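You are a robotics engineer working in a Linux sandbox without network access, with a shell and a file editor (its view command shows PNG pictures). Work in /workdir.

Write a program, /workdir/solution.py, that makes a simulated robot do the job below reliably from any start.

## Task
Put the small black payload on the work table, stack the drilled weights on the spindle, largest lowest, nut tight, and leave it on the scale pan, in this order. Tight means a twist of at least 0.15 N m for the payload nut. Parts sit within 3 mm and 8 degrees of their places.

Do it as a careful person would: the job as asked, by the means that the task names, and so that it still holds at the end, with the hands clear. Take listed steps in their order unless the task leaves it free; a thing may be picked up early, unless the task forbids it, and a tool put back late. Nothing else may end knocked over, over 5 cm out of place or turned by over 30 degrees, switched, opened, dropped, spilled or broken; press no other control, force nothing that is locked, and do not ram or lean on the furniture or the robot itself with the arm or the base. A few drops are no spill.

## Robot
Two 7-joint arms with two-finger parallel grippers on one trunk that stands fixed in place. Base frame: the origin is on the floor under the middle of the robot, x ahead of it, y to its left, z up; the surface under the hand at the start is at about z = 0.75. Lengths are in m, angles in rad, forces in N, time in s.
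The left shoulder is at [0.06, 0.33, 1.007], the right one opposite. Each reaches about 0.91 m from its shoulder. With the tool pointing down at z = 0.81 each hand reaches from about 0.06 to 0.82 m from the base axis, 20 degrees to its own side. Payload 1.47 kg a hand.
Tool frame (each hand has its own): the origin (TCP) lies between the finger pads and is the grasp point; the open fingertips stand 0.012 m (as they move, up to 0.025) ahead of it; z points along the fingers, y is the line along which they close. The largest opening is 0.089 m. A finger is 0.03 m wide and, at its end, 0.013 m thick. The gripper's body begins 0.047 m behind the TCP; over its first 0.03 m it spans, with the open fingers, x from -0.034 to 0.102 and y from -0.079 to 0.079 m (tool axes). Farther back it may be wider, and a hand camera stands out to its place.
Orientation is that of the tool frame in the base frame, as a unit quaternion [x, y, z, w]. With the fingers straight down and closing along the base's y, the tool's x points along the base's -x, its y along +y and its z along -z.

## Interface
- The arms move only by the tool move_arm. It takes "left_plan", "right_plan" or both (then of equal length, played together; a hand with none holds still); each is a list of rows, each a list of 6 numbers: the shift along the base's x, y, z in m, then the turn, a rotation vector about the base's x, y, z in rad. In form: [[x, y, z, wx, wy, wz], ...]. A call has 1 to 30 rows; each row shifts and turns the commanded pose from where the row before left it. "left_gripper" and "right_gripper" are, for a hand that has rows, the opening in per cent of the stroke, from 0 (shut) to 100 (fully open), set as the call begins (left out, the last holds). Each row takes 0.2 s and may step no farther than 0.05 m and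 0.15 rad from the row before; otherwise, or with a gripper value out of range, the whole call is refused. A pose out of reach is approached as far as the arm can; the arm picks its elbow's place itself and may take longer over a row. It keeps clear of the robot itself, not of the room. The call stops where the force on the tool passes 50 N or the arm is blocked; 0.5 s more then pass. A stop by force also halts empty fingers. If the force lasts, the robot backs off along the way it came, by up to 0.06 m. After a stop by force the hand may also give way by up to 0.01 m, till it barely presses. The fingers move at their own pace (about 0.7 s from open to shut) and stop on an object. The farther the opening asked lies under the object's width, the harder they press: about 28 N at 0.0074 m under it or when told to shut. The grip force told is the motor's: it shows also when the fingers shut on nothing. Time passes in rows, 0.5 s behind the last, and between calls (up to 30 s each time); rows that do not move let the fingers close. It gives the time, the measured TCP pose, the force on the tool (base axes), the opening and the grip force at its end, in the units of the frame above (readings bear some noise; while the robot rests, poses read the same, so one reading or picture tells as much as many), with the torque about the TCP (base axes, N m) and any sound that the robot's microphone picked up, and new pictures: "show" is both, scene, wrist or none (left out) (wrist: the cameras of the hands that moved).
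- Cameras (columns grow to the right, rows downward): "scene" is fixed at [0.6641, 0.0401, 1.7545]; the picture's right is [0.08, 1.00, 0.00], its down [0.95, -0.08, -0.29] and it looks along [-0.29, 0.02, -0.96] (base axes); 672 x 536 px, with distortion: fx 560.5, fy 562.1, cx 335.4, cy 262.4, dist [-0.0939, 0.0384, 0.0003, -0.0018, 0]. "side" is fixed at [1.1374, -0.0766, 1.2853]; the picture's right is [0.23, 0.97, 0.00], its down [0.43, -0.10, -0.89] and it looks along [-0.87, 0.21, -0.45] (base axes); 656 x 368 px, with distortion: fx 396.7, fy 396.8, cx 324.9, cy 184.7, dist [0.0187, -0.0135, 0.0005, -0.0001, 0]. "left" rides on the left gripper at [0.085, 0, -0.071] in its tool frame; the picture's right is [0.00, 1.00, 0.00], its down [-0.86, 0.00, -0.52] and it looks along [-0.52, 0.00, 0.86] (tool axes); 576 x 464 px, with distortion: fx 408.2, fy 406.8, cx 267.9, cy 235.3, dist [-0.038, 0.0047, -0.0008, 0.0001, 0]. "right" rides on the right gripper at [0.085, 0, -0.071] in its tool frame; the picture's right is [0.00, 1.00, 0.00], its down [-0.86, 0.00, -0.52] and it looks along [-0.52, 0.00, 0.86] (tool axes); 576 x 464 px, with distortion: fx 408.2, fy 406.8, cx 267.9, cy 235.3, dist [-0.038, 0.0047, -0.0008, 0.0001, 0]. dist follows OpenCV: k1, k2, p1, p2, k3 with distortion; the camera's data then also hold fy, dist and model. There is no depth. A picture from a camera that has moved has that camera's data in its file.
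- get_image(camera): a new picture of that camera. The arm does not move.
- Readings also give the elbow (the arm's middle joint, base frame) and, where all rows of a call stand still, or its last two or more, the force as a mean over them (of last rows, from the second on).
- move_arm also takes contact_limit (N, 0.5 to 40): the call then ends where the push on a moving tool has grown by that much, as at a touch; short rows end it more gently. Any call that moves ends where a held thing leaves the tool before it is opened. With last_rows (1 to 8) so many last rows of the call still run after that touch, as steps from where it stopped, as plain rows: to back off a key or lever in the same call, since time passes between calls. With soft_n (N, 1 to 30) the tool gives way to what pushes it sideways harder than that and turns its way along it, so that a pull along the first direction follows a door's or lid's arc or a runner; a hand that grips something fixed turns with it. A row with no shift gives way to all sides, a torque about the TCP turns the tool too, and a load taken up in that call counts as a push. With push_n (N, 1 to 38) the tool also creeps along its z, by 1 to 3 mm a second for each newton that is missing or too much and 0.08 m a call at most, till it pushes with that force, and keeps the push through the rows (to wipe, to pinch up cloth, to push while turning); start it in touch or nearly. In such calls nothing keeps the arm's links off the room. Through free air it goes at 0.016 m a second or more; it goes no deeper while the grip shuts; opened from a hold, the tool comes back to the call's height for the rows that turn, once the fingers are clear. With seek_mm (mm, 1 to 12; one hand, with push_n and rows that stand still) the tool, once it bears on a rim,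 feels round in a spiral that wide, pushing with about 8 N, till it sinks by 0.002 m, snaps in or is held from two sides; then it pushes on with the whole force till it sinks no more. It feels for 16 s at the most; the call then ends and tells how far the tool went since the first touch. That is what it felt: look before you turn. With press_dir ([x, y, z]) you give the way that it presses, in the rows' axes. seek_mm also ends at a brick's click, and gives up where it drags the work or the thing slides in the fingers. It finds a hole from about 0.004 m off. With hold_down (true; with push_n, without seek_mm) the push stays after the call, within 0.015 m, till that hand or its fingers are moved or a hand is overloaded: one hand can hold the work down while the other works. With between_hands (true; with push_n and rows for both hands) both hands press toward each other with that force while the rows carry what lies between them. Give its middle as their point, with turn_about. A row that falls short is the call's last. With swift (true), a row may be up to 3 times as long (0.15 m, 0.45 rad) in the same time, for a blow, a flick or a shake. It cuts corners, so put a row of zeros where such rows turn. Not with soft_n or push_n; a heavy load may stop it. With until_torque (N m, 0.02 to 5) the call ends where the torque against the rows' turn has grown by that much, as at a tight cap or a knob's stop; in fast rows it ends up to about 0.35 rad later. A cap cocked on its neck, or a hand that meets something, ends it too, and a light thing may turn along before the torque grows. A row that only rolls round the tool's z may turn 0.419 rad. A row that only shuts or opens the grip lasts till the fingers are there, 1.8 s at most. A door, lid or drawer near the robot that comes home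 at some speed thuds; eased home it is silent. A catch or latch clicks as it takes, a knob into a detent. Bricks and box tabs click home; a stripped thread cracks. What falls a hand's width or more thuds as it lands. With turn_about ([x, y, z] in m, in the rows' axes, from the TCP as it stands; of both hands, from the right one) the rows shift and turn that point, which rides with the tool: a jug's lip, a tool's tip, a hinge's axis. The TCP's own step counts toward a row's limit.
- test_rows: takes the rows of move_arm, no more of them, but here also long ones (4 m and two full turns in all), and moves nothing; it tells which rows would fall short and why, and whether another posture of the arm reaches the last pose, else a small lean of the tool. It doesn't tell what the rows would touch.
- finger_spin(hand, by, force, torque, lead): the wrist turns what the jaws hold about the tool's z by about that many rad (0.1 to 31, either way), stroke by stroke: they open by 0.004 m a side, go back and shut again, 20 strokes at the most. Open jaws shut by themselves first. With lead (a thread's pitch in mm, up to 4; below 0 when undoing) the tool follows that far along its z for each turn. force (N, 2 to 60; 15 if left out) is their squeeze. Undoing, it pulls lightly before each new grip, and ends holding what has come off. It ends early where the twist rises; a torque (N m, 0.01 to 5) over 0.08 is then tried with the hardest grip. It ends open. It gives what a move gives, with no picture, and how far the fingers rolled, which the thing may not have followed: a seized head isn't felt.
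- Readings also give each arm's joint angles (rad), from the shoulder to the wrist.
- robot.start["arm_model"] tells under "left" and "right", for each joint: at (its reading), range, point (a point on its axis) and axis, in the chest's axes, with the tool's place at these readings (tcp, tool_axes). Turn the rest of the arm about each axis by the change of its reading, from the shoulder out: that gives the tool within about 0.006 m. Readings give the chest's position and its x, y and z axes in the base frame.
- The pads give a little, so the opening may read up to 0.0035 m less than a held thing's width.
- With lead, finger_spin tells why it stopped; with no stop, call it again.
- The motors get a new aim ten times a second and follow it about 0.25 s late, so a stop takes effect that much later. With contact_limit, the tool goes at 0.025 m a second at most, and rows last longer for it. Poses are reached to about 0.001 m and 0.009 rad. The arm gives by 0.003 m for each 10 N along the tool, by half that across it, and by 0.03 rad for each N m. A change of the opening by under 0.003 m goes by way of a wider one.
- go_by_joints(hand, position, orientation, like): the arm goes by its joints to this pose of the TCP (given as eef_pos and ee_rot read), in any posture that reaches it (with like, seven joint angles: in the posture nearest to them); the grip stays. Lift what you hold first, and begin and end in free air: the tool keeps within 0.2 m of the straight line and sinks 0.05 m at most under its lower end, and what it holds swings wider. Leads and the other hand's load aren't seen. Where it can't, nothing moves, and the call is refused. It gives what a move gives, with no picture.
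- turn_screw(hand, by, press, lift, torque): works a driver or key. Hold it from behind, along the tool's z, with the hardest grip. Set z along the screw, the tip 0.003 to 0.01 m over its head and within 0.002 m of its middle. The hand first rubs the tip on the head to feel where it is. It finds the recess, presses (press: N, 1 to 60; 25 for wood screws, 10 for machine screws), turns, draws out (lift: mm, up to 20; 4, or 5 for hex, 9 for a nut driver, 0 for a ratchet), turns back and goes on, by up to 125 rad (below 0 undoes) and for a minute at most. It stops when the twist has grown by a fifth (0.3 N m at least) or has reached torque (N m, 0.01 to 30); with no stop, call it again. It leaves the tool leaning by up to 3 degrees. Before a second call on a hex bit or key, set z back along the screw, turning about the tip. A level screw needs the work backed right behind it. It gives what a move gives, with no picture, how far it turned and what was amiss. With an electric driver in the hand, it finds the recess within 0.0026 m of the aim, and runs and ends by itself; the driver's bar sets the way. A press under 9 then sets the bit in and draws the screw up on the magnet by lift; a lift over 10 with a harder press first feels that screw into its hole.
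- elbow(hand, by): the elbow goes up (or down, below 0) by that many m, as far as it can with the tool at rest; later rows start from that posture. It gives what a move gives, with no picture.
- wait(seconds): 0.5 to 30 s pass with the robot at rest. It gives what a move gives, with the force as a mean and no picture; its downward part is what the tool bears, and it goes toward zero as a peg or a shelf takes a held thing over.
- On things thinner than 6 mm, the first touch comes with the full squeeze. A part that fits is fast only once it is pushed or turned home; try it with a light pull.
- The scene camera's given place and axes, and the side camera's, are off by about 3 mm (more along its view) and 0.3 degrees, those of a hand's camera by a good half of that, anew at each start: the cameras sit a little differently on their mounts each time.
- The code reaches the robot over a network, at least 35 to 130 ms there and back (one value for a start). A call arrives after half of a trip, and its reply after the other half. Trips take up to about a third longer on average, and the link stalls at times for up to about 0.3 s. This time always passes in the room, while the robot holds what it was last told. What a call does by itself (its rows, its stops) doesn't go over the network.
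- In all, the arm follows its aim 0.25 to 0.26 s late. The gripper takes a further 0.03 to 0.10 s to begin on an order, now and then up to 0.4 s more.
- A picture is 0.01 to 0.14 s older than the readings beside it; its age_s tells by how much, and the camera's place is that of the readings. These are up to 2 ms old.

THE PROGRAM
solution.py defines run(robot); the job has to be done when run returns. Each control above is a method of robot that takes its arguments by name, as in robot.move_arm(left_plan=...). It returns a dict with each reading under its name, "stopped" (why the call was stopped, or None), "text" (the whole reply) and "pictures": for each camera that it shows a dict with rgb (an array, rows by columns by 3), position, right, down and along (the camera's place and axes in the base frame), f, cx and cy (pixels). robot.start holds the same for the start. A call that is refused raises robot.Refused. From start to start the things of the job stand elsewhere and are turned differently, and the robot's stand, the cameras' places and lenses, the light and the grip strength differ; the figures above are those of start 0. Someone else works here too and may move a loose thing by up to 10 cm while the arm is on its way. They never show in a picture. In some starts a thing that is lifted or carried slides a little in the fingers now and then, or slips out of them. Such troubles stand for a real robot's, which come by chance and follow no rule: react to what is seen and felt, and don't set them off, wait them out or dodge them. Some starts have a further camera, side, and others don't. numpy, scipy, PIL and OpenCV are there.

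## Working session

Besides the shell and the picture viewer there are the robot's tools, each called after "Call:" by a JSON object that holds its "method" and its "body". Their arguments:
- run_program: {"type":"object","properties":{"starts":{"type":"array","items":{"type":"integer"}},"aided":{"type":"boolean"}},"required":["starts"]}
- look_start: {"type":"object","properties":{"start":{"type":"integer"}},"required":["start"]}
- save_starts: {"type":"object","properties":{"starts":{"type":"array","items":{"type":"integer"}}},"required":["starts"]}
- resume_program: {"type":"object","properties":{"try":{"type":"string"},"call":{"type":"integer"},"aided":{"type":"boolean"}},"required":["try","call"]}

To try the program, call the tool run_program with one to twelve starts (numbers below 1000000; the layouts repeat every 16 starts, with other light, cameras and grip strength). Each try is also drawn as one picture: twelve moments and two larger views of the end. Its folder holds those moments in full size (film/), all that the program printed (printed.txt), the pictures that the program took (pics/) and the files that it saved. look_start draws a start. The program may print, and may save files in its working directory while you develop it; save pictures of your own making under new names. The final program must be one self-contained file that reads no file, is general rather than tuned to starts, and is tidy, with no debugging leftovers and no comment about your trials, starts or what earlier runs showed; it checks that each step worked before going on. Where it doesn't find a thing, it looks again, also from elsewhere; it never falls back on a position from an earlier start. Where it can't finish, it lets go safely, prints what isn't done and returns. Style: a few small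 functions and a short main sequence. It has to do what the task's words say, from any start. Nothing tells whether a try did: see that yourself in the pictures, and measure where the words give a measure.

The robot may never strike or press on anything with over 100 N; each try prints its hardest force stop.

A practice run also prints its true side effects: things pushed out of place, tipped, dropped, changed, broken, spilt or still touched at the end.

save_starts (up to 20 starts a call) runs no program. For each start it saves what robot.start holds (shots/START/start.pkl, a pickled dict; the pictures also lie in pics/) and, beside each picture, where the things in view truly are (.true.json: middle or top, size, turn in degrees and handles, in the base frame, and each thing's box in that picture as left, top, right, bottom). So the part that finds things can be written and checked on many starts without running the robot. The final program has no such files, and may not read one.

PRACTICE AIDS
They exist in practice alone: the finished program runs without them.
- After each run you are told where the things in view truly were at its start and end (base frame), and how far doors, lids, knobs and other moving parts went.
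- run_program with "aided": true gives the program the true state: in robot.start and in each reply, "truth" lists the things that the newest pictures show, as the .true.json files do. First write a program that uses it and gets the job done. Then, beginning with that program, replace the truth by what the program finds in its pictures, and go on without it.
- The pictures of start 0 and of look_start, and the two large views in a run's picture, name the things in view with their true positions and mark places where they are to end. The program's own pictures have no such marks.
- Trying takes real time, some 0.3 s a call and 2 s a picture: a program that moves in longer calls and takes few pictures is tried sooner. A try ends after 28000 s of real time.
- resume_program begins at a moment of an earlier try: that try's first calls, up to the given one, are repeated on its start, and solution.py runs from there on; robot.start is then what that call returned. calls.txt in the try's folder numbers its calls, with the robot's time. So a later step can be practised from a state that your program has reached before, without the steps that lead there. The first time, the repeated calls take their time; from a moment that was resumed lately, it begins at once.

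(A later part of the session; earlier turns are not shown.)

View /workdir/viz/scene0.png

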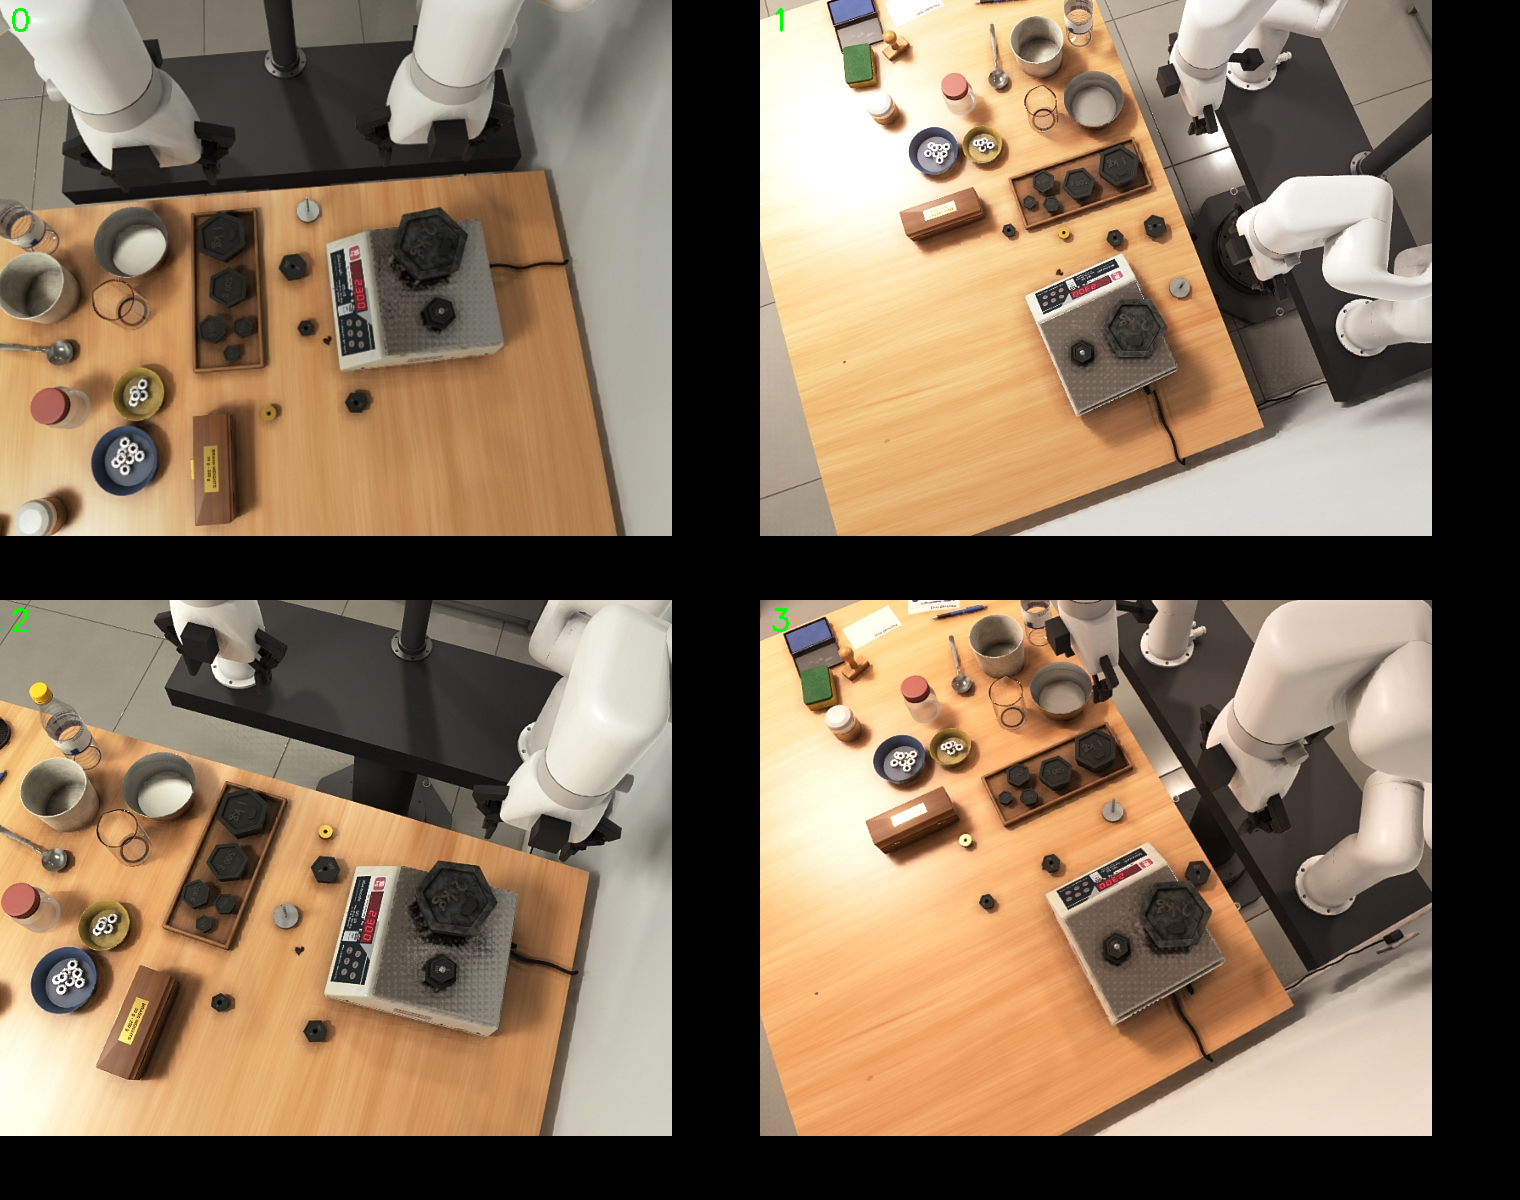

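View /workdir/viz/scene1.png

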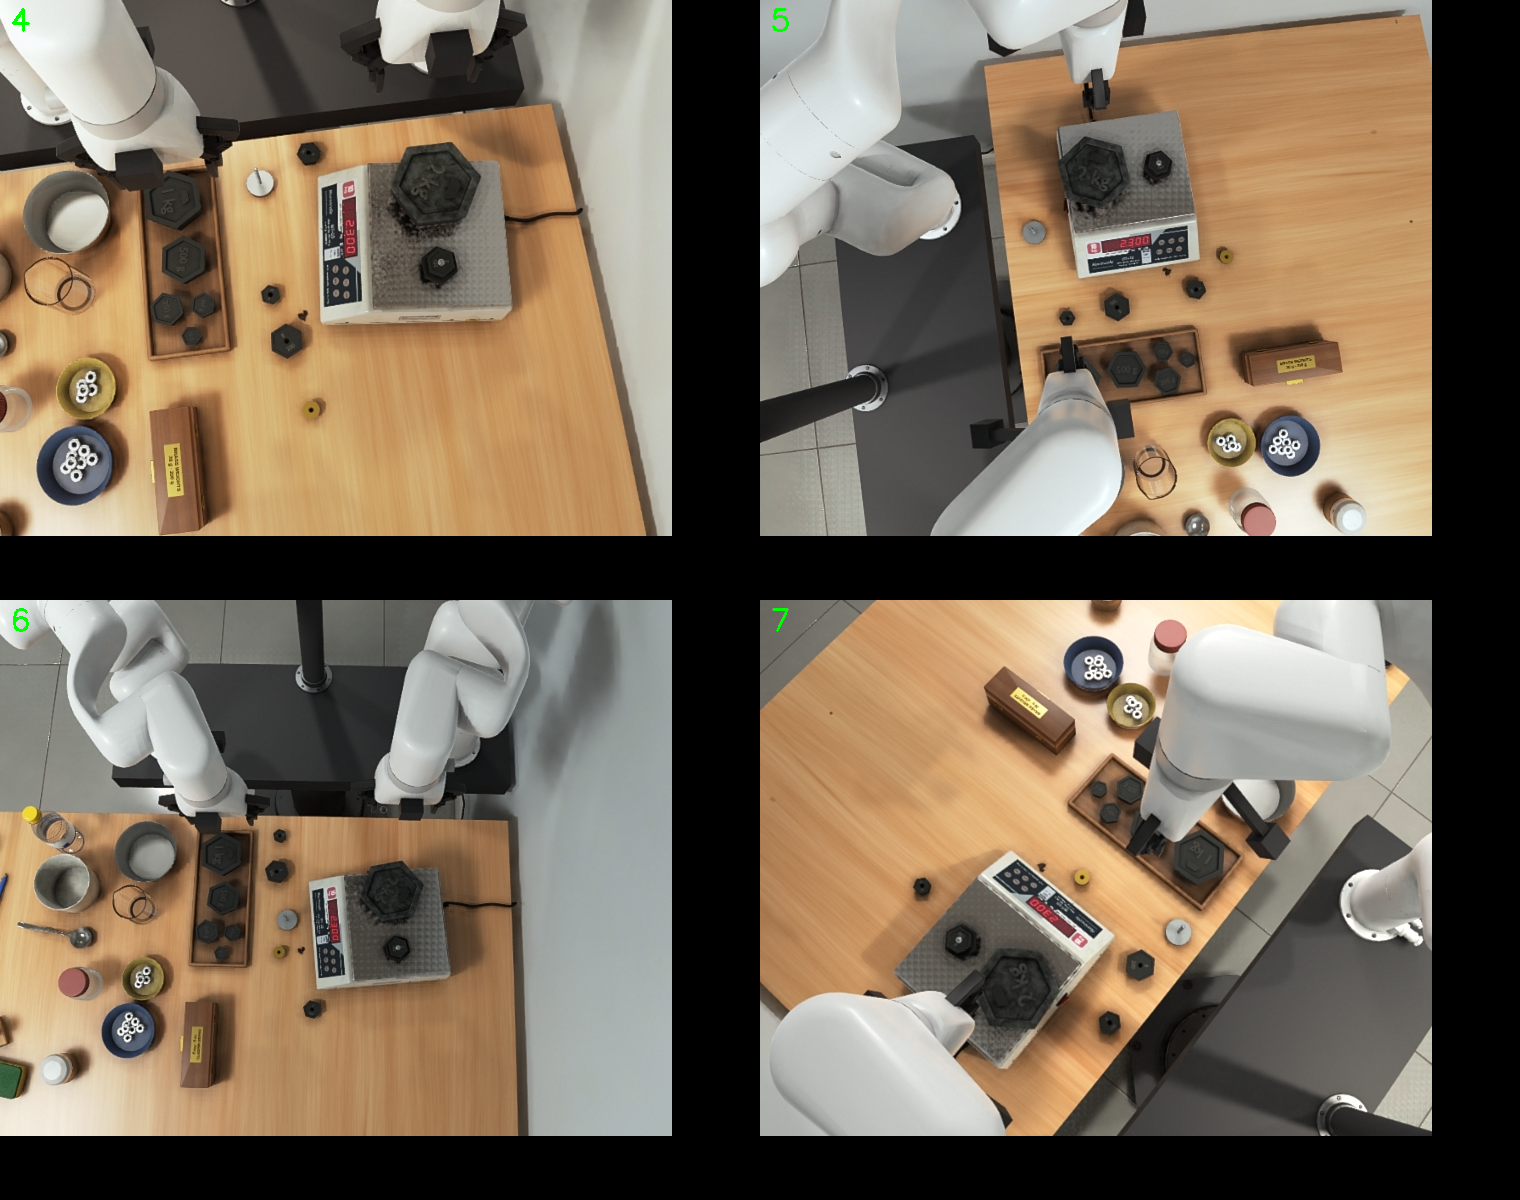

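View /workdir/viz/scene2.png

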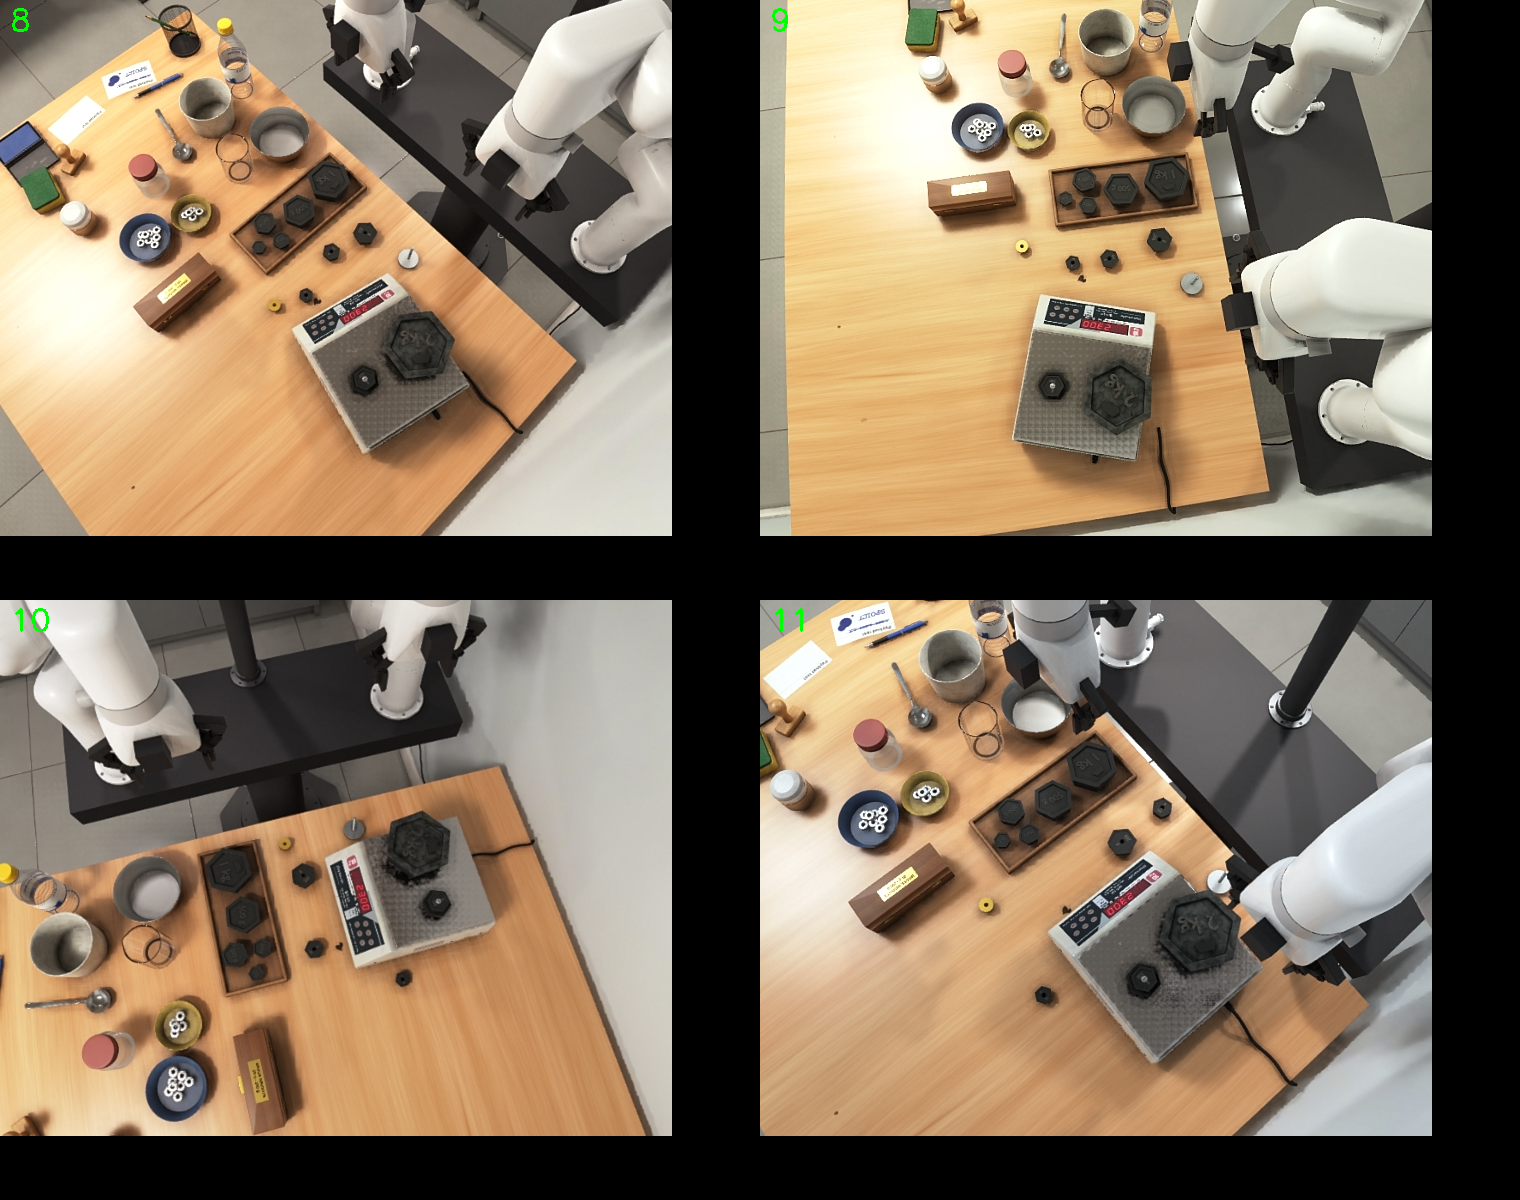

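View /workdir/viz/scene3.png

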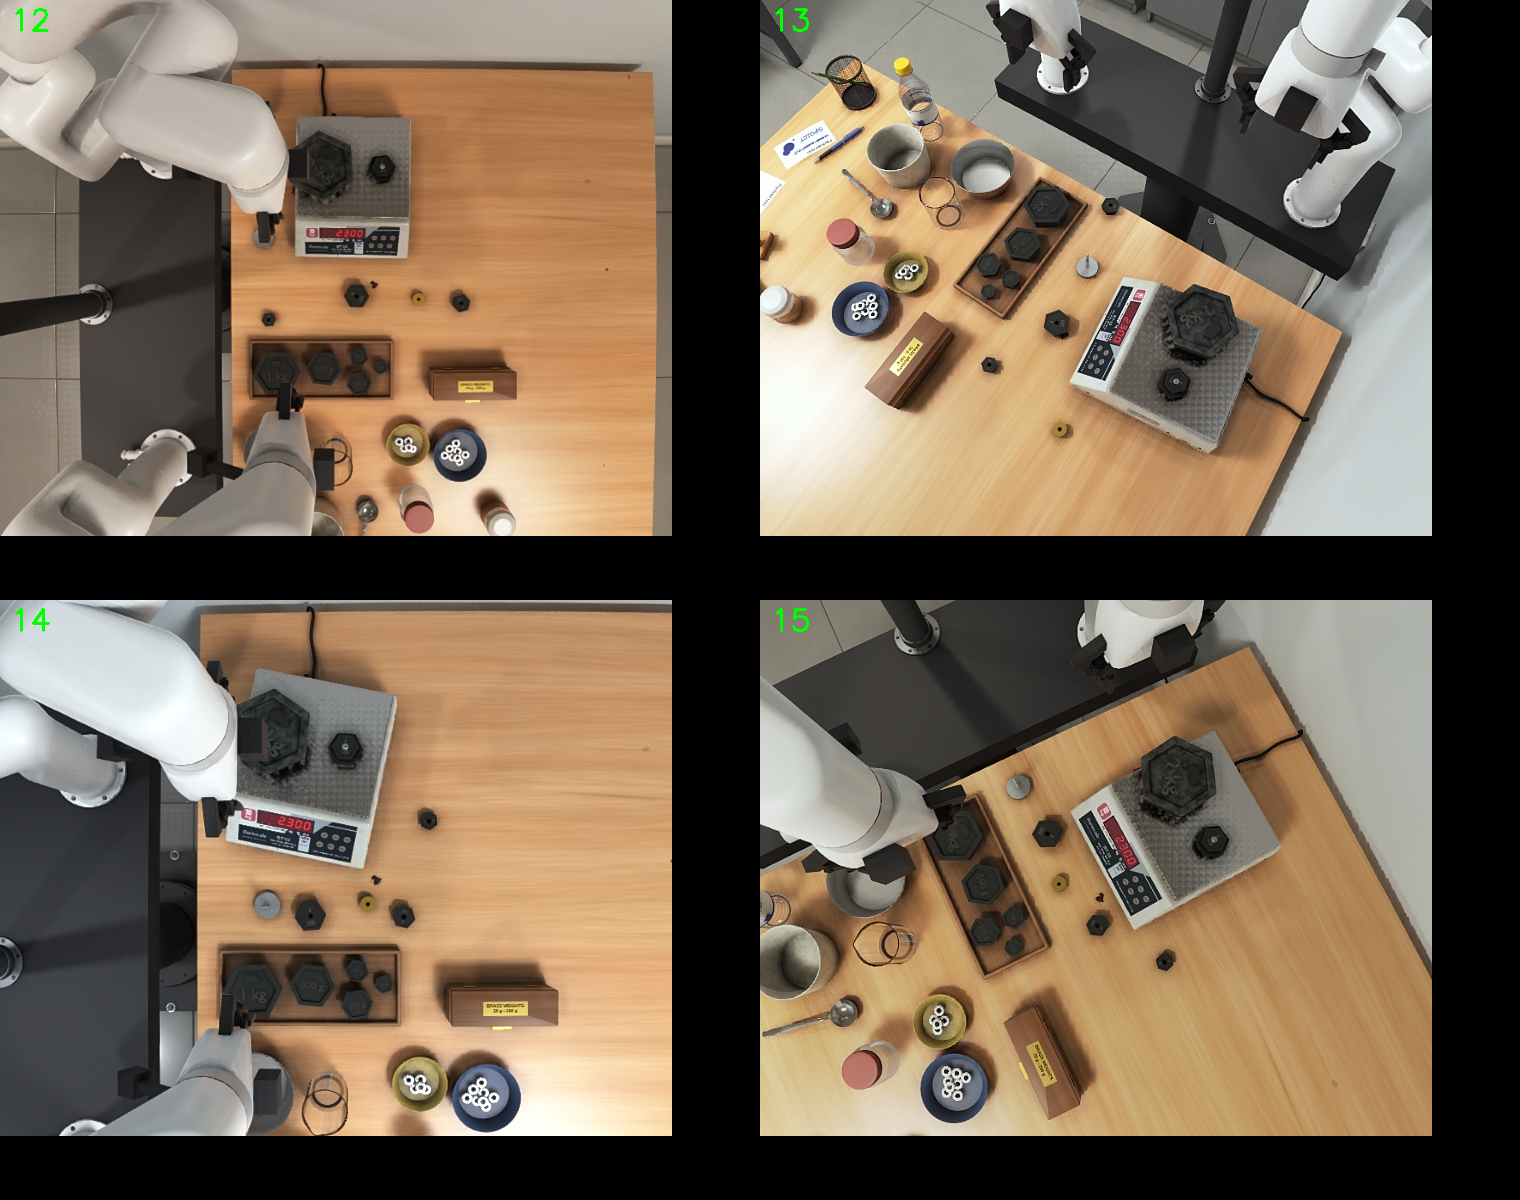

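```bash
cd /workdir; cat > truth.py <<'E'
import json,glob
def truth(i):
    d={}
    for f in sorted(glob.glob(f'shots/{i}/pics/*.true.json')):
        for t in json.load(open(f))['things']: d.setdefault(t['name'],t)
    return d
E
python3 -c "
from truth import truth
import pickle
for i in range(16):
    d=truth(i); s=pickle.load(open(f'shots/{i}/start.pkl','rb'))
    print('==',i,list(s['pictures']),s['left_eef_pos'],s['right_eef_pos'],s['chest position'], s['pictures']['scene']['position'])
    for n,t in d.items():
        if 'key' in n or 'switch' in n: continue
        print('   ',n,t.get('centre',t.get('top')),t.get('size'),t.get('yaw'))
"
```

```text
== 0 ['scene', 'right', 'left', 'side'] [0.35, 0.1755, 1.1569] [0.3727, -0.1199, 1.1911] [0.0001, 0.0, 1.0071] [0.6641 0.0401 1.7545]
    small black payload [0.493, 0.222, 0.875] [0.054, 0.046, 0.036] 9.0
    work table [0.657, -0.15, 0.75] [0.894, 1.28] 0.0
    scale pan [0.496, 0.227, 0.857] [0.096, 0.18] 1.0
    payload spindle [0.253, 0.024, 0.785] [0.044, 0.044, 0.07] -87.0
    large drilled weight [0.364, -0.011, 0.76] [0.054, 0.046, 0.021] -25.0
    medium drilled weight [0.614, 0.081, 0.758] [0.04, 0.034, 0.017] 144.0
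    small drilled weight [0.477, 0.005, 0.756] [0.032, 0.027, 0.013] -152.0
    payload nut [0.619, -0.069, 0.757] [0.026, 0.026, 0.014] 48.0
    two kilo iron weight [0.382, 0.218, 0.879] [0.129, 0.112, 0.044] 37.0
    steel scale pan [0.44, 0.226, 0.851] [0.214, 0.192, 0.013] 1.0
    bench scale [0.441, 0.199, 0.802] [0.233, 0.289, 0.104] 1.0
== 1 ['scene', 'right', 'left', 'side'] [0.3633, 0.1463, 1.1592] [0.3738, -0.1167, 1.1919] [-0.0002, -0.0001, 1.007] [0.6709 0.2728 2.1662]
    small black payload [0.662, 0.182, 0.875] [0.054, 0.046, 0.036] 13.0
    scale pan [0.665, 0.186, 0.857] [0.096, 0.18] 5.0
    payload spindle [0.415, 0.111, 0.785] [0.044, 0.044, 0.07] 2.0
    large drilled weight [0.42, -0.033, 0.76] [0.054, 0.046, 0.021] 83.0
    medium drilled weight [0.511, -0.038, 0.758] [0.04, 0.034, 0.017] 174.0
    small drilled weight [0.725, -0.133, 0.756] [0.032, 0.027, 0.013] -4.0
    payload nut [0.613, -0.087, 0.757] [0.026, 0.026, 0.014] -92.0
    two kilo iron weight [0.551, 0.171, 0.879] [0.129, 0.112, 0.044] 40.0
    steel scale pan [0.609, 0.182, 0.851] [0.214, 0.192, 0.013] 5.0
    one kilo iron weight [0.45, -0.186, 0.773] [0.098, 0.085, 0.034] 4.0
    bench scale [0.611, 0.155, 0.802] [0.233, 0.289, 0.104] 5.0
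== 2 ['scene', 'right', 'left', 'side'] [0.4447, 0.2579, 1.0885] [0.3514, -0.1731, 1.1225] [0.0001, -0.0001, 1.0071] [0.7967 0.1232 1.7571]
    small black payload [0.59, 0.218, 0.875] [0.054, 0.046, 0.036] 12.0
    scale pan [0.594, 0.223, 0.857] [0.096, 0.18] 4.0
    payload spindle [0.553, -0.05, 0.785] [0.044, 0.044, 0.07] -127.0
    large drilled weight [0.452, -0.011, 0.76] [0.054, 0.046, 0.021] -137.0
    medium drilled weight [0.721, 0.062, 0.758] [0.04, 0.034, 0.017] -130.0
    small drilled weight [0.727, -0.103, 0.756] [0.032, 0.027, 0.013] -105.0
    payload nut [0.381, -0.034, 0.757] [0.026, 0.026, 0.014] -44.0
    two kilo iron weight [0.48, 0.209, 0.879] [0.129, 0.112, 0.044] 40.0
    steel scale pan [0.538, 0.219, 0.851] [0.214, 0.192, 0.013] 4.0
    bench scale [0.54, 0.193, 0.802] [0.233, 0.289, 0.104] 4.0
    one kilo iron weight [0.4, -0.186, 0.773] [0.098, 0.085, 0.034] 4.0
== 3 ['scene', 'right', 'left', 'side'] [0.335, 0.2029, 1.1919] [0.378, -0.1018, 1.0964] [-0.0, 0.0003, 1.0069] [0.6105 0.3895 1.7885]
    small black payload [0.512, 0.266, 0.875] [0.054, 0.046, 0.036] 9.0
    work table [0.707, -0.15, 0.75] [0.894, 1.28] 0.0
    scale pan [0.516, 0.271, 0.857] [0.096, 0.18] 1.0
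    payload spindle [0.376, -0.003, 0.785] [0.044, 0.044, 0.07] -121.0
    large drilled weight [0.289, 0.192, 0.76] [0.054, 0.046, 0.021] -21.0
    medium drilled weight [0.538, 0.043, 0.758] [0.04, 0.034, 0.017] -12.0
    small drilled weight [0.684, 0.056, 0.756] [0.032, 0.027, 0.013] 106.0
    payload nut [0.672, -0.08, 0.757] [0.026, 0.026, 0.014] 146.0
    two kilo iron weight [0.401, 0.262, 0.879] [0.129, 0.112, 0.044] 37.0
    one kilo iron weight [0.35, -0.136, 0.773] [0.098, 0.085, 0.034] 4.0
    five hundred gram iron weight [0.446, -0.128, 0.769] [0.076, 0.066, 0.027] -6.0
    wooden weight tray [0.44, -0.135, 0.758] [0.3, 0.125, 0.016] 0.0
    hundred gram iron weight [0.518, -0.106, 0.764] [0.04, 0.034, 0.017] -12.0
    two hundred gram iron weight [0.518, -0.16, 0.766] [0.054, 0.046, 0.021] 10.0
    steel scale pan [0.46, 0.27, 0.851] [0.214, 0.192, 0.013] 1.0
    lab beaker [0.468, -0.312, 0.797] [0.075, 0.071, 0.095] 65.0
== 4 ['scene', 'right', 'left', 'side'] [0.3331, 0.2058, 1.1512] [0.3854, -0.0686, 1.112] [0.0, -0.0, 1.007] [0.6567 0.0719 1.7444]
    small black payload [0.477, 0.238, 0.875] [0.054, 0.046, 0.036] 2.0
    work table [0.657, -0.15, 0.75] [0.894, 1.28] 0.0
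    scale pan [0.481, 0.242, 0.857] [0.096, 0.18] -6.0
    payload spindle [0.281, -0.001, 0.785] [0.044, 0.044, 0.07] -74.0
    large drilled weight [0.538, 0.013, 0.76] [0.054, 0.046, 0.021] 116.0
    medium drilled weight [0.243, 0.083, 0.758] [0.04, 0.034, 0.017] -30.0
    small drilled weight [0.464, -0.004, 0.756] [0.032, 0.027, 0.013] -114.0
    payload nut [0.643, 0.036, 0.757] [0.026, 0.026, 0.014] -6.0
    two kilo iron weight [0.366, 0.249, 0.879] [0.129, 0.112, 0.044] 29.0
    steel scale pan [0.425, 0.248, 0.851] [0.214, 0.192, 0.013] -6.0
    five hundred gram iron weight [0.396, -0.128, 0.769] [0.076, 0.066, 0.027] -6.0
== 5 ['scene', 'right', 'left', 'side'] [0.3892, 0.3796, 1.1711] [0.3197, -0.0247, 1.1497] [0.0001, 0.0001, 1.007] [0.3517 0.0846 1.8059]
    small black payload [0.495, 0.317, 0.875] [0.054, 0.046, 0.036] 9.0
    work table [0.657, -0.05, 0.75] [0.894, 1.28] 0.0
    scale pan [0.499, 0.321, 0.857] [0.096, 0.18] 1.0
    payload spindle [0.259, 0.249, 0.785] [0.044, 0.044, 0.07] -35.0
    large drilled weight [0.395, 0.087, 0.76] [0.054, 0.046, 0.021] -153.0
    medium drilled weight [0.548, 0.099, 0.758] [0.04, 0.034, 0.017] -80.0
    small drilled weight [0.3, 0.079, 0.756] [0.032, 0.027, 0.013] -66.0
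    payload nut [0.616, 0.152, 0.757] [0.026, 0.026, 0.014] -100.0
    two kilo iron weight [0.384, 0.314, 0.879] [0.129, 0.112, 0.044] 37.0
    steel scale pan [0.443, 0.321, 0.851] [0.214, 0.192, 0.013] 1.0
    one kilo iron weight [0.3, -0.036, 0.773] [0.098, 0.085, 0.034] 4.0
    bench scale [0.443, 0.294, 0.802] [0.233, 0.289, 0.104] 1.0
    five hundred gram iron weight [0.396, -0.028, 0.769] [0.076, 0.066, 0.027] -6.0
    wooden weight tray [0.39, -0.035, 0.758] [0.3, 0.125, 0.016] 0.0
    lid [0.27, -0.385, 0.96] [0.032, 0.032, 0.013] -55.0
== 6 ['scene', 'right', 'left', 'side'] [0.3522, 0.1709, 1.1663] [0.3714, -0.1246, 1.1435] [-0.0001, 0.0002, 1.0069] [0.6882 0.0689 2.1734]
    small black payload [0.555, 0.187, 0.875] [0.054, 0.046, 0.036] 14.0
    work table [0.707, -0.2, 0.75] [0.894, 1.28] 0.0
    scale pan [0.559, 0.191, 0.857] [0.096, 0.18] 6.0
    payload spindle [0.486, -0.041, 0.785] [0.044, 0.044, 0.07] -158.0
    large drilled weight [0.383, -0.067, 0.76] [0.054, 0.046, 0.021] 19.0
    medium drilled weight [0.675, 0.019, 0.758] [0.04, 0.034, 0.017] 76.0
    small drilled weight [0.3, -0.064, 0.756] [0.032, 0.027, 0.013] -168.0
    payload nut [0.557, -0.056, 0.757] [0.026, 0.026, 0.014] 70.0
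    two kilo iron weight [0.445, 0.174, 0.879] [0.129, 0.112, 0.044] 42.0
    steel scale pan [0.503, 0.186, 0.851] [0.214, 0.192, 0.013] 6.0
    one kilo iron weight [0.35, -0.186, 0.773] [0.098, 0.085, 0.034] 4.0
    five hundred gram iron weight [0.446, -0.178, 0.769] [0.076, 0.066, 0.027] -6.0
    bench scale [0.506, 0.159, 0.802] [0.233, 0.289, 0.104] 6.0
    wooden weight tray [0.44, -0.185, 0.758] [0.3, 0.125, 0.016] 0.0
    hundred gram iron weight [0.518, -0.156, 0.764] [0.04, 0.034, 0.017] -12.0
== 7 ['scene', 'right', 'left', 'side'] [0.4181, 0.2581, 1.1685] [0.382, -0.0866, 1.1917] [0.0001, 0.0001, 1.0071] [0.3091 0.1451 1.8356]
    small black payload [0.54, 0.173, 0.875] [0.054, 0.046, 0.036] 8.0
    work table [0.707, -0.2, 0.75] [0.894, 1.28] 0.0
    scale pan [0.544, 0.177, 0.857] [0.096, 0.18] 0.0
    payload spindle [0.298, -0.07, 0.785] [0.044, 0.044, 0.07] -159.0
    large drilled weight [0.313, 0.016, 0.76] [0.054, 0.046, 0.021] 124.0
    medium drilled weight [0.293, 0.119, 0.758] [0.04, 0.034, 0.017] -103.0
    small drilled weight [0.684, 0.15, 0.756] [0.032, 0.027, 0.013] -129.0
    payload nut [0.483, -0.037, 0.757] [0.026, 0.026, 0.014] -160.0
    two kilo iron weight [0.429, 0.171, 0.879] [0.129, 0.112, 0.044] 36.0
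    steel scale pan [0.488, 0.177, 0.851] [0.214, 0.192, 0.013] 0.0
    bench scale [0.488, 0.151, 0.802] [0.233, 0.289, 0.104] 0.0
    one kilo iron weight [0.35, -0.186, 0.773] [0.098, 0.085, 0.034] 4.0
== 8 ['scene', 'right', 'left', 'side'] [0.3666, 0.1376, 1.1426] [0.3701, -0.1279, 1.1526] [-0.0001, 0.0001, 1.007] [0.7634 0.2289 1.7654]
    small black payload [0.657, 0.182, 0.875] [0.054, 0.046, 0.036] -5.0
    work table [0.757, -0.2, 0.75] [0.894, 1.28] 0.0
    scale pan [0.661, 0.185, 0.857] [0.096, 0.18] -13.0
    payload spindle [0.396, 0.058, 0.785] [0.044, 0.044, 0.07] -10.0
    large drilled weight [0.425, -0.045, 0.76] [0.054, 0.046, 0.021] 19.0
    medium drilled weight [0.506, -0.065, 0.758] [0.04, 0.034, 0.017] -84.0
    small drilled weight [0.61, -0.031, 0.756] [0.032, 0.027, 0.013] -19.0
    payload nut [0.671, -0.06, 0.757] [0.026, 0.026, 0.014] -138.0
    two kilo iron weight [0.548, 0.204, 0.879] [0.129, 0.112, 0.044] 23.0
    steel scale pan [0.607, 0.197, 0.851] [0.214, 0.192, 0.013] -12.0
    one kilo iron weight [0.4, -0.186, 0.773] [0.098, 0.085, 0.034] 4.0
    five hundred gram iron weight [0.496, -0.178, 0.769] [0.076, 0.066, 0.027] -6.0
    bench scale [0.601, 0.171, 0.802] [0.233, 0.289, 0.104] -12.0
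    wooden weight tray [0.49, -0.185, 0.758] [0.3, 0.125, 0.016] 0.0
== 9 ['scene', 'right', 'left', 'side'] [0.3616, 0.15, 1.19] [0.3521, -0.1709, 1.1257] [0.0002, 0.0001, 1.0069] [0.5541 0.1938 1.8008]
    small black payload [0.625, 0.194, 0.875] [0.054, 0.046, 0.036] -9.0
    work table [0.707, -0.2, 0.75] [0.894, 1.28] 0.0
    scale pan [0.63, 0.197, 0.857] [0.096, 0.18] -17.0
    payload spindle [0.332, 0.033, 0.785] [0.044, 0.044, 0.07] -41.0
    large drilled weight [0.384, -0.064, 0.76] [0.054, 0.046, 0.021] 60.0
    medium drilled weight [0.49, -0.039, 0.758] [0.04, 0.034, 0.017] -80.0
    small drilled weight [0.565, -0.042, 0.756] [0.032, 0.027, 0.013] -20.0
    payload nut [0.663, -0.09, 0.757] [0.026, 0.026, 0.014] 139.0
    one kilo iron weight [0.35, -0.186, 0.773] [0.098, 0.085, 0.034] 4.0
    two kilo iron weight [0.518, 0.225, 0.879] [0.129, 0.112, 0.044] 19.0
    five hundred gram iron weight [0.446, -0.178, 0.769] [0.076, 0.066, 0.027] -6.0
    wooden weight tray [0.44, -0.185, 0.758] [0.3, 0.125, 0.016] 0.0
    two hundred gram iron weight [0.518, -0.21, 0.766] [0.054, 0.046, 0.021] 10.0
    hundred gram iron weight [0.518, -0.156, 0.764] [0.04, 0.034, 0.017] -12.0
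    lid [0.32, -0.535, 0.96] [0.032, 0.032, 0.013] -55.0
== 10 ['scene', 'right', 'left', 'side'] [0.3255, 0.2176, 1.1814] [0.3681, -0.134, 1.1505] [-0.0001, -0.0001, 1.0071] [ 0.7545 -0.0127  1.7537]
    small black payload [0.59, 0.223, 0.875] [0.054, 0.046, 0.036] 8.0
    work table [0.757, -0.15, 0.75] [0.894, 1.28] 0.0
    scale pan [0.594, 0.227, 0.857] [0.096, 0.18] 0.0
    payload spindle [0.369, 0.135, 0.785] [0.044, 0.044, 0.07] 54.0
    large drilled weight [0.444, 0.007, 0.76] [0.054, 0.046, 0.021] 113.0
    medium drilled weight [0.595, -0.008, 0.758] [0.04, 0.034, 0.017] 21.0
    small drilled weight [0.695, 0.142, 0.756] [0.032, 0.027, 0.013] 91.0
    payload nut [0.365, -0.014, 0.757] [0.026, 0.026, 0.014] -174.0
    two kilo iron weight [0.479, 0.221, 0.879] [0.129, 0.112, 0.044] 36.0
    one kilo iron weight [0.4, -0.136, 0.773] [0.098, 0.085, 0.034] 4.0
    steel scale pan [0.538, 0.227, 0.851] [0.214, 0.192, 0.013] 0.0
    lid [0.37, -0.485, 0.96] [0.032, 0.032, 0.013] -55.0
    five hundred gram iron weight [0.496, -0.128, 0.769] [0.076, 0.066, 0.027] -6.0
    wooden weight tray [0.49, -0.135, 0.758] [0.3, 0.125, 0.016] 0.0
    steel weighing bowl [0.4, -0.3, 0.774] [0.136, 0.133, 0.049] 0.0
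== 11 ['scene', 'right', 'left', 'side'] [0.37, 0.2777, 1.0905] [0.3792, -0.0975, 1.1329] [0.0001, -0.0001, 1.0069] [0.6034 0.2491 1.7642]
    small black payload [0.49, 0.223, 0.875] [0.054, 0.046, 0.036] 8.0
    work table [0.657, -0.15, 0.75] [0.894, 1.28] 0.0
    scale pan [0.494, 0.227, 0.857] [0.096, 0.18] 0.0
    payload spindle [0.259, 0.174, 0.785] [0.044, 0.044, 0.07] -114.0
    large drilled weight [0.348, 0.01, 0.76] [0.054, 0.046, 0.021] -94.0
    medium drilled weight [0.248, 0.005, 0.758] [0.04, 0.034, 0.017] 103.0
    small drilled weight [0.62, 0.133, 0.756] [0.032, 0.027, 0.013] -175.0
    payload nut [0.604, -0.051, 0.757] [0.026, 0.026, 0.014] 99.0
    two kilo iron weight [0.379, 0.221, 0.879] [0.129, 0.112, 0.044] 36.0
    steel scale pan [0.438, 0.227, 0.851] [0.214, 0.192, 0.013] 0.0
    bench scale [0.438, 0.201, 0.802] [0.233, 0.289, 0.104] 0.0
== 12 ['scene', 'right', 'left', 'side'] [0.3382, 0.1973, 1.1438] [0.368, -0.1334, 1.19] [-0.0, 0.0002, 1.0069] [0.4273 0.0875 1.8368]
    small black payload [0.508, 0.263, 0.875] [0.054, 0.046, 0.036] 7.0
    work table [0.657, -0.15, 0.75] [0.894, 1.28] 0.0
    scale pan [0.511, 0.267, 0.857] [0.096, 0.18] -1.0
    payload spindle [0.27, 0.14, 0.785] [0.044, 0.044, 0.07] -157.0
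    large drilled weight [0.463, 0.019, 0.76] [0.054, 0.046, 0.021] 59.0
    medium drilled weight [0.681, 0.003, 0.758] [0.04, 0.034, 0.017] -166.0
    small drilled weight [0.281, -0.03, 0.756] [0.032, 0.027, 0.013] -173.0
    payload nut [0.592, 0.011, 0.757] [0.026, 0.026, 0.014] 19.0
    two kilo iron weight [0.396, 0.263, 0.879] [0.129, 0.112, 0.044] 35.0
    steel scale pan [0.455, 0.268, 0.851] [0.214, 0.192, 0.013] -1.0
    bench scale [0.455, 0.242, 0.802] [0.233, 0.289, 0.104] -1.0
== 13 ['scene', 'right', 'left', 'side'] [0.3243, 0.2195, 1.1874] [0.3712, -0.1244, 1.158] [0.0, -0.0001, 1.0071] [0.7991 0.2427 1.7413]
    small black payload [0.595, 0.263, 0.875] [0.054, 0.046, 0.036] 14.0
    work table [0.757, -0.15, 0.75] [0.894, 1.28] 0.0
    scale pan [0.599, 0.268, 0.857] [0.096, 0.18] 6.0
    payload spindle [0.461, 0.004, 0.785] [0.044, 0.044, 0.07] 167.0
    large drilled weight [0.592, 0.021, 0.76] [0.054, 0.046, 0.021] -156.0
    medium drilled weight [0.319, -0.03, 0.758] [0.04, 0.034, 0.017] -174.0
    small drilled weight [0.726, -0.041, 0.756] [0.032, 0.027, 0.013] -65.0
    payload nut [0.75, 0.135, 0.757] [0.026, 0.026, 0.014] 66.0
    two kilo iron weight [0.485, 0.25, 0.879] [0.129, 0.112, 0.044] 42.0
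    one kilo iron weight [0.4, -0.136, 0.773] [0.098, 0.085, 0.034] 4.0
    steel scale pan [0.543, 0.262, 0.851] [0.214, 0.192, 0.013] 6.0
    five hundred gram iron weight [0.496, -0.128, 0.769] [0.076, 0.066, 0.027] -6.0
    lid [0.37, -0.485, 0.96] [0.032, 0.032, 0.013] -55.0
    wooden weight tray [0.49, -0.135, 0.758] [0.3, 0.125, 0.016] 0.0
    steel weighing bowl [0.4, -0.3, 0.774] [0.136, 0.133, 0.049] 0.0
== 14 ['scene', 'right', 'left', 'side'] [0.3779, 0.2673, 1.1242] [0.3867, -0.0613, 1.0916] [0.0, -0.0, 1.0069] [0.5128 0.1391 1.7788]
    small black payload [0.502, 0.333, 0.875] [0.054, 0.046, 0.036] -4.0
    work table [0.707, -0.05, 0.75] [0.894, 1.28] 0.0
    scale pan [0.506, 0.337, 0.857] [0.096, 0.18] -12.0
    payload spindle [0.37, 0.1, 0.785] [0.044, 0.044, 0.07] -170.0
    large drilled weight [0.442, 0.083, 0.76] [0.054, 0.046, 0.021] 5.0
    medium drilled weight [0.595, 0.081, 0.758] [0.04, 0.034, 0.017] 167.0
    small drilled weight [0.637, 0.238, 0.756] [0.032, 0.027, 0.013] 95.0
    payload nut [0.536, 0.102, 0.757] [0.026, 0.026, 0.014] -136.0
    two kilo iron weight [0.392, 0.355, 0.879] [0.129, 0.112, 0.044] 24.0
    steel scale pan [0.451, 0.348, 0.851] [0.214, 0.192, 0.013] -12.0
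    one kilo iron weight [0.35, -0.036, 0.773] [0.098, 0.085, 0.034] 4.0
    five hundred gram iron weight [0.446, -0.028, 0.769] [0.076, 0.066, 0.027] -6.0
== 15 ['scene', 'right', 'left', 'side'] [0.3122, 0.2365, 1.1526] [0.3818, -0.087, 1.1467] [-0.0001, -0.0002, 1.0069] [0.5755 0.0516 1.7731]
    small black payload [0.508, 0.28, 0.875] [0.054, 0.046, 0.036] 10.0
    work table [0.657, -0.1, 0.75] [0.894, 1.28] 0.0
    scale pan [0.511, 0.284, 0.857] [0.096, 0.18] 2.0
    payload spindle [0.261, 0.047, 0.785] [0.044, 0.044, 0.07] -88.0
    large drilled weight [0.362, 0.057, 0.76] [0.054, 0.046, 0.021] -53.0
    medium drilled weight [0.541, 0.066, 0.758] [0.04, 0.034, 0.017] -61.0
    small drilled weight [0.647, 0.141, 0.756] [0.032, 0.027, 0.013] -14.0
    payload nut [0.448, 0.037, 0.757] [0.026, 0.026, 0.014] 167.0
    two kilo iron weight [0.396, 0.275, 0.879] [0.129, 0.112, 0.044] 38.0
    steel scale pan [0.455, 0.283, 0.851] [0.214, 0.192, 0.013] 2.0
    five hundred gram iron weight [0.396, -0.078, 0.769] [0.076, 0.066, 0.027] -6.0
    bench scale [0.456, 0.256, 0.802] [0.233, 0.289, 0.104] 2.0
    one kilo iron weight [0.3, -0.086, 0.773] [0.098, 0.085, 0.034] 4.0
    two hundred gram iron weight [0.468, -0.11, 0.766] [0.054, 0.046, 0.021] 10.0
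```

```bash
cd /workdir; cat > base.py <<'E'
import numpy as np, cv2, pickle
from scipy.spatial.transform import Rotation as Rot
DOWN = np.diag([-1.0, 1.0, -1.0])
def down(yaw=0.0, tilt=0.0):
    return Rot.from_euler('z', yaw).as_matrix() @ DOWN @ Rot.from_euler('y', tilt).as_matrix()
class Arm:
    def __init__(s, robot, side):
        s.robot, s.side = robot, side; s.note(robot.start)
    def note(s, r):
        s.r = r
        if s.side+'_eef_pos' in r:
            s.pos = np.array(r[s.side+'_eef_pos']); s.R = Rot.from_quat(r[s.side+'_ee_rot']).as_matrix()
            s.width = r[s.side+'_gripper_width']; s.F=np.array(r[s.side+'_ft_force']); s.T=np.array(r[s.side+'_wrist_torque'])
        return r
    def rows(s, rows, width=None, **kw):
        kw[s.side+'_plan'] = [[float(v) for v in r] for r in rows]
        if width is not None: kw[s.side+'_gripper'] = float(np.clip(width/0.0889*100, 0, 100))
        return s.note(s.robot.move_arm(**kw))
    def go(s, pos=None, R=None, width=None, step=0.04, **kw):
        d = np.zeros(3) if pos is None else np.array(pos)-s.pos
        w = np.zeros(3) if R is None else Rot.from_matrix(R @ s.R.T).as_rotvec()
        n = int(max(1, np.ceil(np.linalg.norm(d)/step), np.ceil(np.linalg.norm(w)/0.14)))
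        n = min(n,30)
        return s.rows([np.r_[d, w]/n]*n, width, **kw)
    def look(s):
        return s.robot.get_image(camera=s.side)['pictures'][s.side]
    def p(s, tag=''):
        print(tag, s.side, 't', s.r.get('time'), s.pos.round(4), 'w', s.width, 'F', s.F, 'T', s.T, 'g', s.r.get(s.side+'_grip_force'), 'stopped', s.r['stopped'])
def T(r):
    t=r['truth']
    if isinstance(t,dict): t=t.get('things',t)
    return {x['name']:x for x in t}
E
cat base.py > solution.py; cat >> solution.py <<'E'
def run(robot):
    print(type(robot.start['truth']), str(robot.start['truth'])[:300])
    t=T(robot.start)
    L=Arm(robot,'left'); R=Arm(robot,'right')
    R.go([0.35,-0.35,1.15]); R.p(); print(R.r['text'])
    for n in ['small black payload','payload spindle','large drilled weight','medium drilled weight','small drilled weight','payload nut']:
        c=np.array(t[n]['centre']); top=t[n]['foot_top_z'][1]
        L.go([c[0],c[1],1.0]); L.p()
        z={'small black payload':0.93,'payload spindle':0.85}.get(n,0.83)
        yaw={'medium drilled weight':np.pi/2}.get(n,0)
        L.go([c[0],c[1],1.0],down(yaw))
        r=L.go([c[0],c[1],z],show='wrist'); L.p(n)
        L.go([c[0],c[1],1.0]); L.go(None,down(0))
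    print(r['text']); print(r.keys())
    print(robot.get_image(camera='left')['text'])
E
```

```text
(no output)
```

Call:
{"method": "run_program", "body": {"starts": [0], "aided": true}}

```text
start 0: the program ran to its end; ended at 45 s after 32 calls; force stops 0; side effects: none; picture: runs/002_start0/film.png
truly, at the start (base frame, m): small black payload middle [0.493, 0.222, 0.875], turned 9.0 degrees; work table top [0.657, -0.15, 0.75], turned 0.0 degrees; scale pan top [0.496, 0.227, 0.857], turned 1.0 degrees; payload spindle middle [0.253, 0.024, 0.785], turned -87.0 degrees; large drilled weight middle [0.364, -0.011, 0.76], turned -25.0 degrees; medium drilled weight middle [0.614, 0.081, 0.758], turned 144.0 degrees; small drilled weight middle [0.477, 0.005, 0.756], turned -152.0 degrees; payload nut middle [0.619, -0.069, 0.757], turned 48.0 degrees; two kilo iron weight middle [0.382, 0.218, 0.879], turned 37.0 degrees; steel scale pan middle [0.44, 0.226, 0.851], turned 1.0 degrees; scale power switch middle [0.324, 0.187, 0.805], turned to 12.0 degrees (shut -12.0, open 12.0); bench scale middle [0.441, 0.199, 0.802], turned 1.0 degrees; zero key middle [0.488, 0.096, 0.821], slid to -0.0 (shut 0.0, open 0.001); tare key middle [0.506, 0.096, 0.821], slid to -0.0 (shut 0.0, open 0.001); pieces key middle [0.483, 0.081, 0.809], slid to -0.0 (shut 0.0, open 0.001); unit key middle [0.524, 0.097, 0.821], slid to -0.0 (shut 0.0, open 0.001)
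truly, at the end (base frame, m): small black payload middle [0.493, 0.222, 0.875], turned 9.0 degrees; scale pan top [0.496, 0.227, 0.857], turned 1.0 degrees; payload spindle middle [0.253, 0.024, 0.785], turned -87.0 degrees; large drilled weight middle [0.364, -0.011, 0.76], turned -25.0 degrees; medium drilled weight middle [0.614, 0.081, 0.758], turned 144.0 degrees; small drilled weight middle [0.477, 0.005, 0.756], turned -152.0 degrees; payload nut middle [0.619, -0.069, 0.757], turned 48.0 degrees; weight case lid middle [0.7, -0.16, 0.8], turned to -0.0 degrees (shut 0.0, open 105.0); lid middle [0.27, -0.485, 0.96], turned -55.0 degrees; unit key middle [0.524, 0.097, 0.821], slid to -0.0 (shut 0.0, open 0.001); fifty gram iron weight middle [0.512, -0.128, 0.762], turned 20.0 degrees; cal key middle [0.519, 0.082, 0.809], slid to -0.0 (shut 0.0, open 0.001); wooden weight case middle [0.7, -0.16, 0.765], turned 0.0 degrees; tare key middle [0.506, 0.096, 0.821], slid to -0.0 (shut 0.0, open 0.001); hundred gram iron weight middle [0.468, -0.106, 0.764], turned -12.0 degrees; two hundred gram iron weight middle [0.468, -0.16, 0.766], turned 10.0 degrees
truly, parts that move: scale power switch turns from -12 (shut) to 12 (open) degrees: 12 at the start, 12 to 12 on the way, 12 at the end; zero key slides from 0 (shut) to 1 (open) mm: -0 at the start, -0 to -0 on the way, -0 at the end; tare key slides from 0 (shut) to 1 (open) mm: -0 at the start, -0 to -0 on the way, -0 at the end; pieces key slides from 0 (shut) to 1 (open) mm: -0 at the start, -0 to -0 on the way, -0 at the end; unit key slides from 0 (shut) to 1 (open) mm: -0 at the start, -0 to -0 on the way, -0 at the end; memory plus key slides from 0 (shut) to 1 (open) mm: -0 at the start, -0 to -0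 on the way, -0 at the end; cal key slides from 0 (shut) to 1 (open) mm: -0 at the start, -0 to -0 on the way, -0 at the end; weight case lid turns from 0 (shut) to 105 (open) degrees: -0 at the start, -0 to -0 on the way, -0 at the end
ck payload left t 5.8 [0.4917 0.2227 0.9286] w 0.0886 F [-0.7  0.1 -0.3] T [-0.01  0.   -0.03] g 0.0 stopped None
 left t 10.0 [0.2528 0.0229 0.9987] w 0.0886 F [ 0.2 -0.7  0.4] T [ 0.   -0.01  0.  ] g 0.1 stopped None
payload spindle left t 12.2 [0.2523 0.0232 0.8498] w 0.0886 F [ 0.2  0.7 -0.2] T [ 0.01  0.02 -0.01] g 0.0 stopped None
 left t 15.7 [ 0.3666 -0.0115  0.9982] w 0.0886 F [ 0.1 -0.2 -0.5] T [ 0.03  0.   -0.02] g 0.0 stopped None
large drilled weight left t 18.2 [ 0.3616 -0.0113  0.8309] w 0.0886 F [ 0.  -0.6  0.1] T [-0.04 -0.02 -0.02] g 0.1 stopped None
 left t 22.7 [0.6131 0.0814 0.9962] w 0.0886 F [0. 0. 1.] T [ 0.02 -0.01 -0.02] g 0.1 stopped None
medium drilled weight left t 27.4 [0.6138 0.0787 0.829 ] w 0.0886 F [ 0.1 -0.7 -0.5] T [ 0.06 -0.05  0.  ] g 0.1 stopped None
 left t 33.5 [0.4764 0.0056 1.0002] w 0.0886 F [ 0.  -0.5 -0.5] T [-0.02  0.    0.  ] g 0.0 stopped None
small drilled weight left t 36.0 [0.4768 0.0037 0.8316] w 0.0886 F [-0.5 -0.1 -0.3] T [0.02 0.   0.  ] g 0.1 stopped None
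 left t 40.0 [ 0.6117 -0.0672  0.9989] w 0.0886 F [ 0.  -0.8  1.3] T [ 0.04 -0.04 -0.01] g 0.0 stopped None
payload nut left t 42.6 [ 0.6208 -0.0664  0.8307] w 0.0886 F [-0.2 -0.1  0.6] T [0.01 0.01 0.05] g 0.1 stopped None
time: 42.6
left_eef_pos: [0.6208, -0.0664, 0.8307]
left_ee_rot: [-0.002, 1.0, 0.002, 0.003]
left_ft_force: [-0.2, -0.1, 0.6]
left_wrist_torque: [0.01, 0.01, 0.05]
left_gripper_width: 0.0886
left_grip_force: 0.1
left_joint angles: [0.688, 0.923, -0.127, 1.059, 0.105, 1.161, -2.567]
left_elbow: [0.2693, 0.1652, 1.1409]
right_eef_pos: [0.3503, -0.3502, 1.1497]
right_ee_rot: [0.0, 1.0, 0.0, 0.0]
right_ft_force: [-0.3, -0.3, 0.0]
right_wrist_torque: [0.02, 0.0, -0.02]
right_gripper_width: 0.0887
right_grip_force: 0.0
right_joint angles: [0.826, -0.73, -0.51, 2.019, -0.339, 1.773, -2.782]
right_elbow: [-0.0287, -0.4653, 1.2551]
left joints allow a turn about the tool's z of: [0.524, -5.934]
chest position: [0.0001, 0.0, 1.0071]
chest axes: [[1.0, 0.0, 0.0], [0.0, 1.0, 0.0001], [0.0, -0.0001, 1.0]]
dict_keys(['stopped', 'text', 'time', 'left_eef_pos', 'left_ee_rot', 'left_ft_force', 'left_wrist_torque', 'left_gripper_width', 'left_grip_force', 'left_joint angles', 'left_elbow', 'right_eef_pos', 'right_ee_rot', 'right_ft_force', 'right_wrist_torque', 'right_gripper_width', 'right_grip_force', 'right_joint angles', 'right_elbow', "left joints allow a turn about the tool's z of", 'chest position', 'chest axes', 'truth', 'pictures'])
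taken
```

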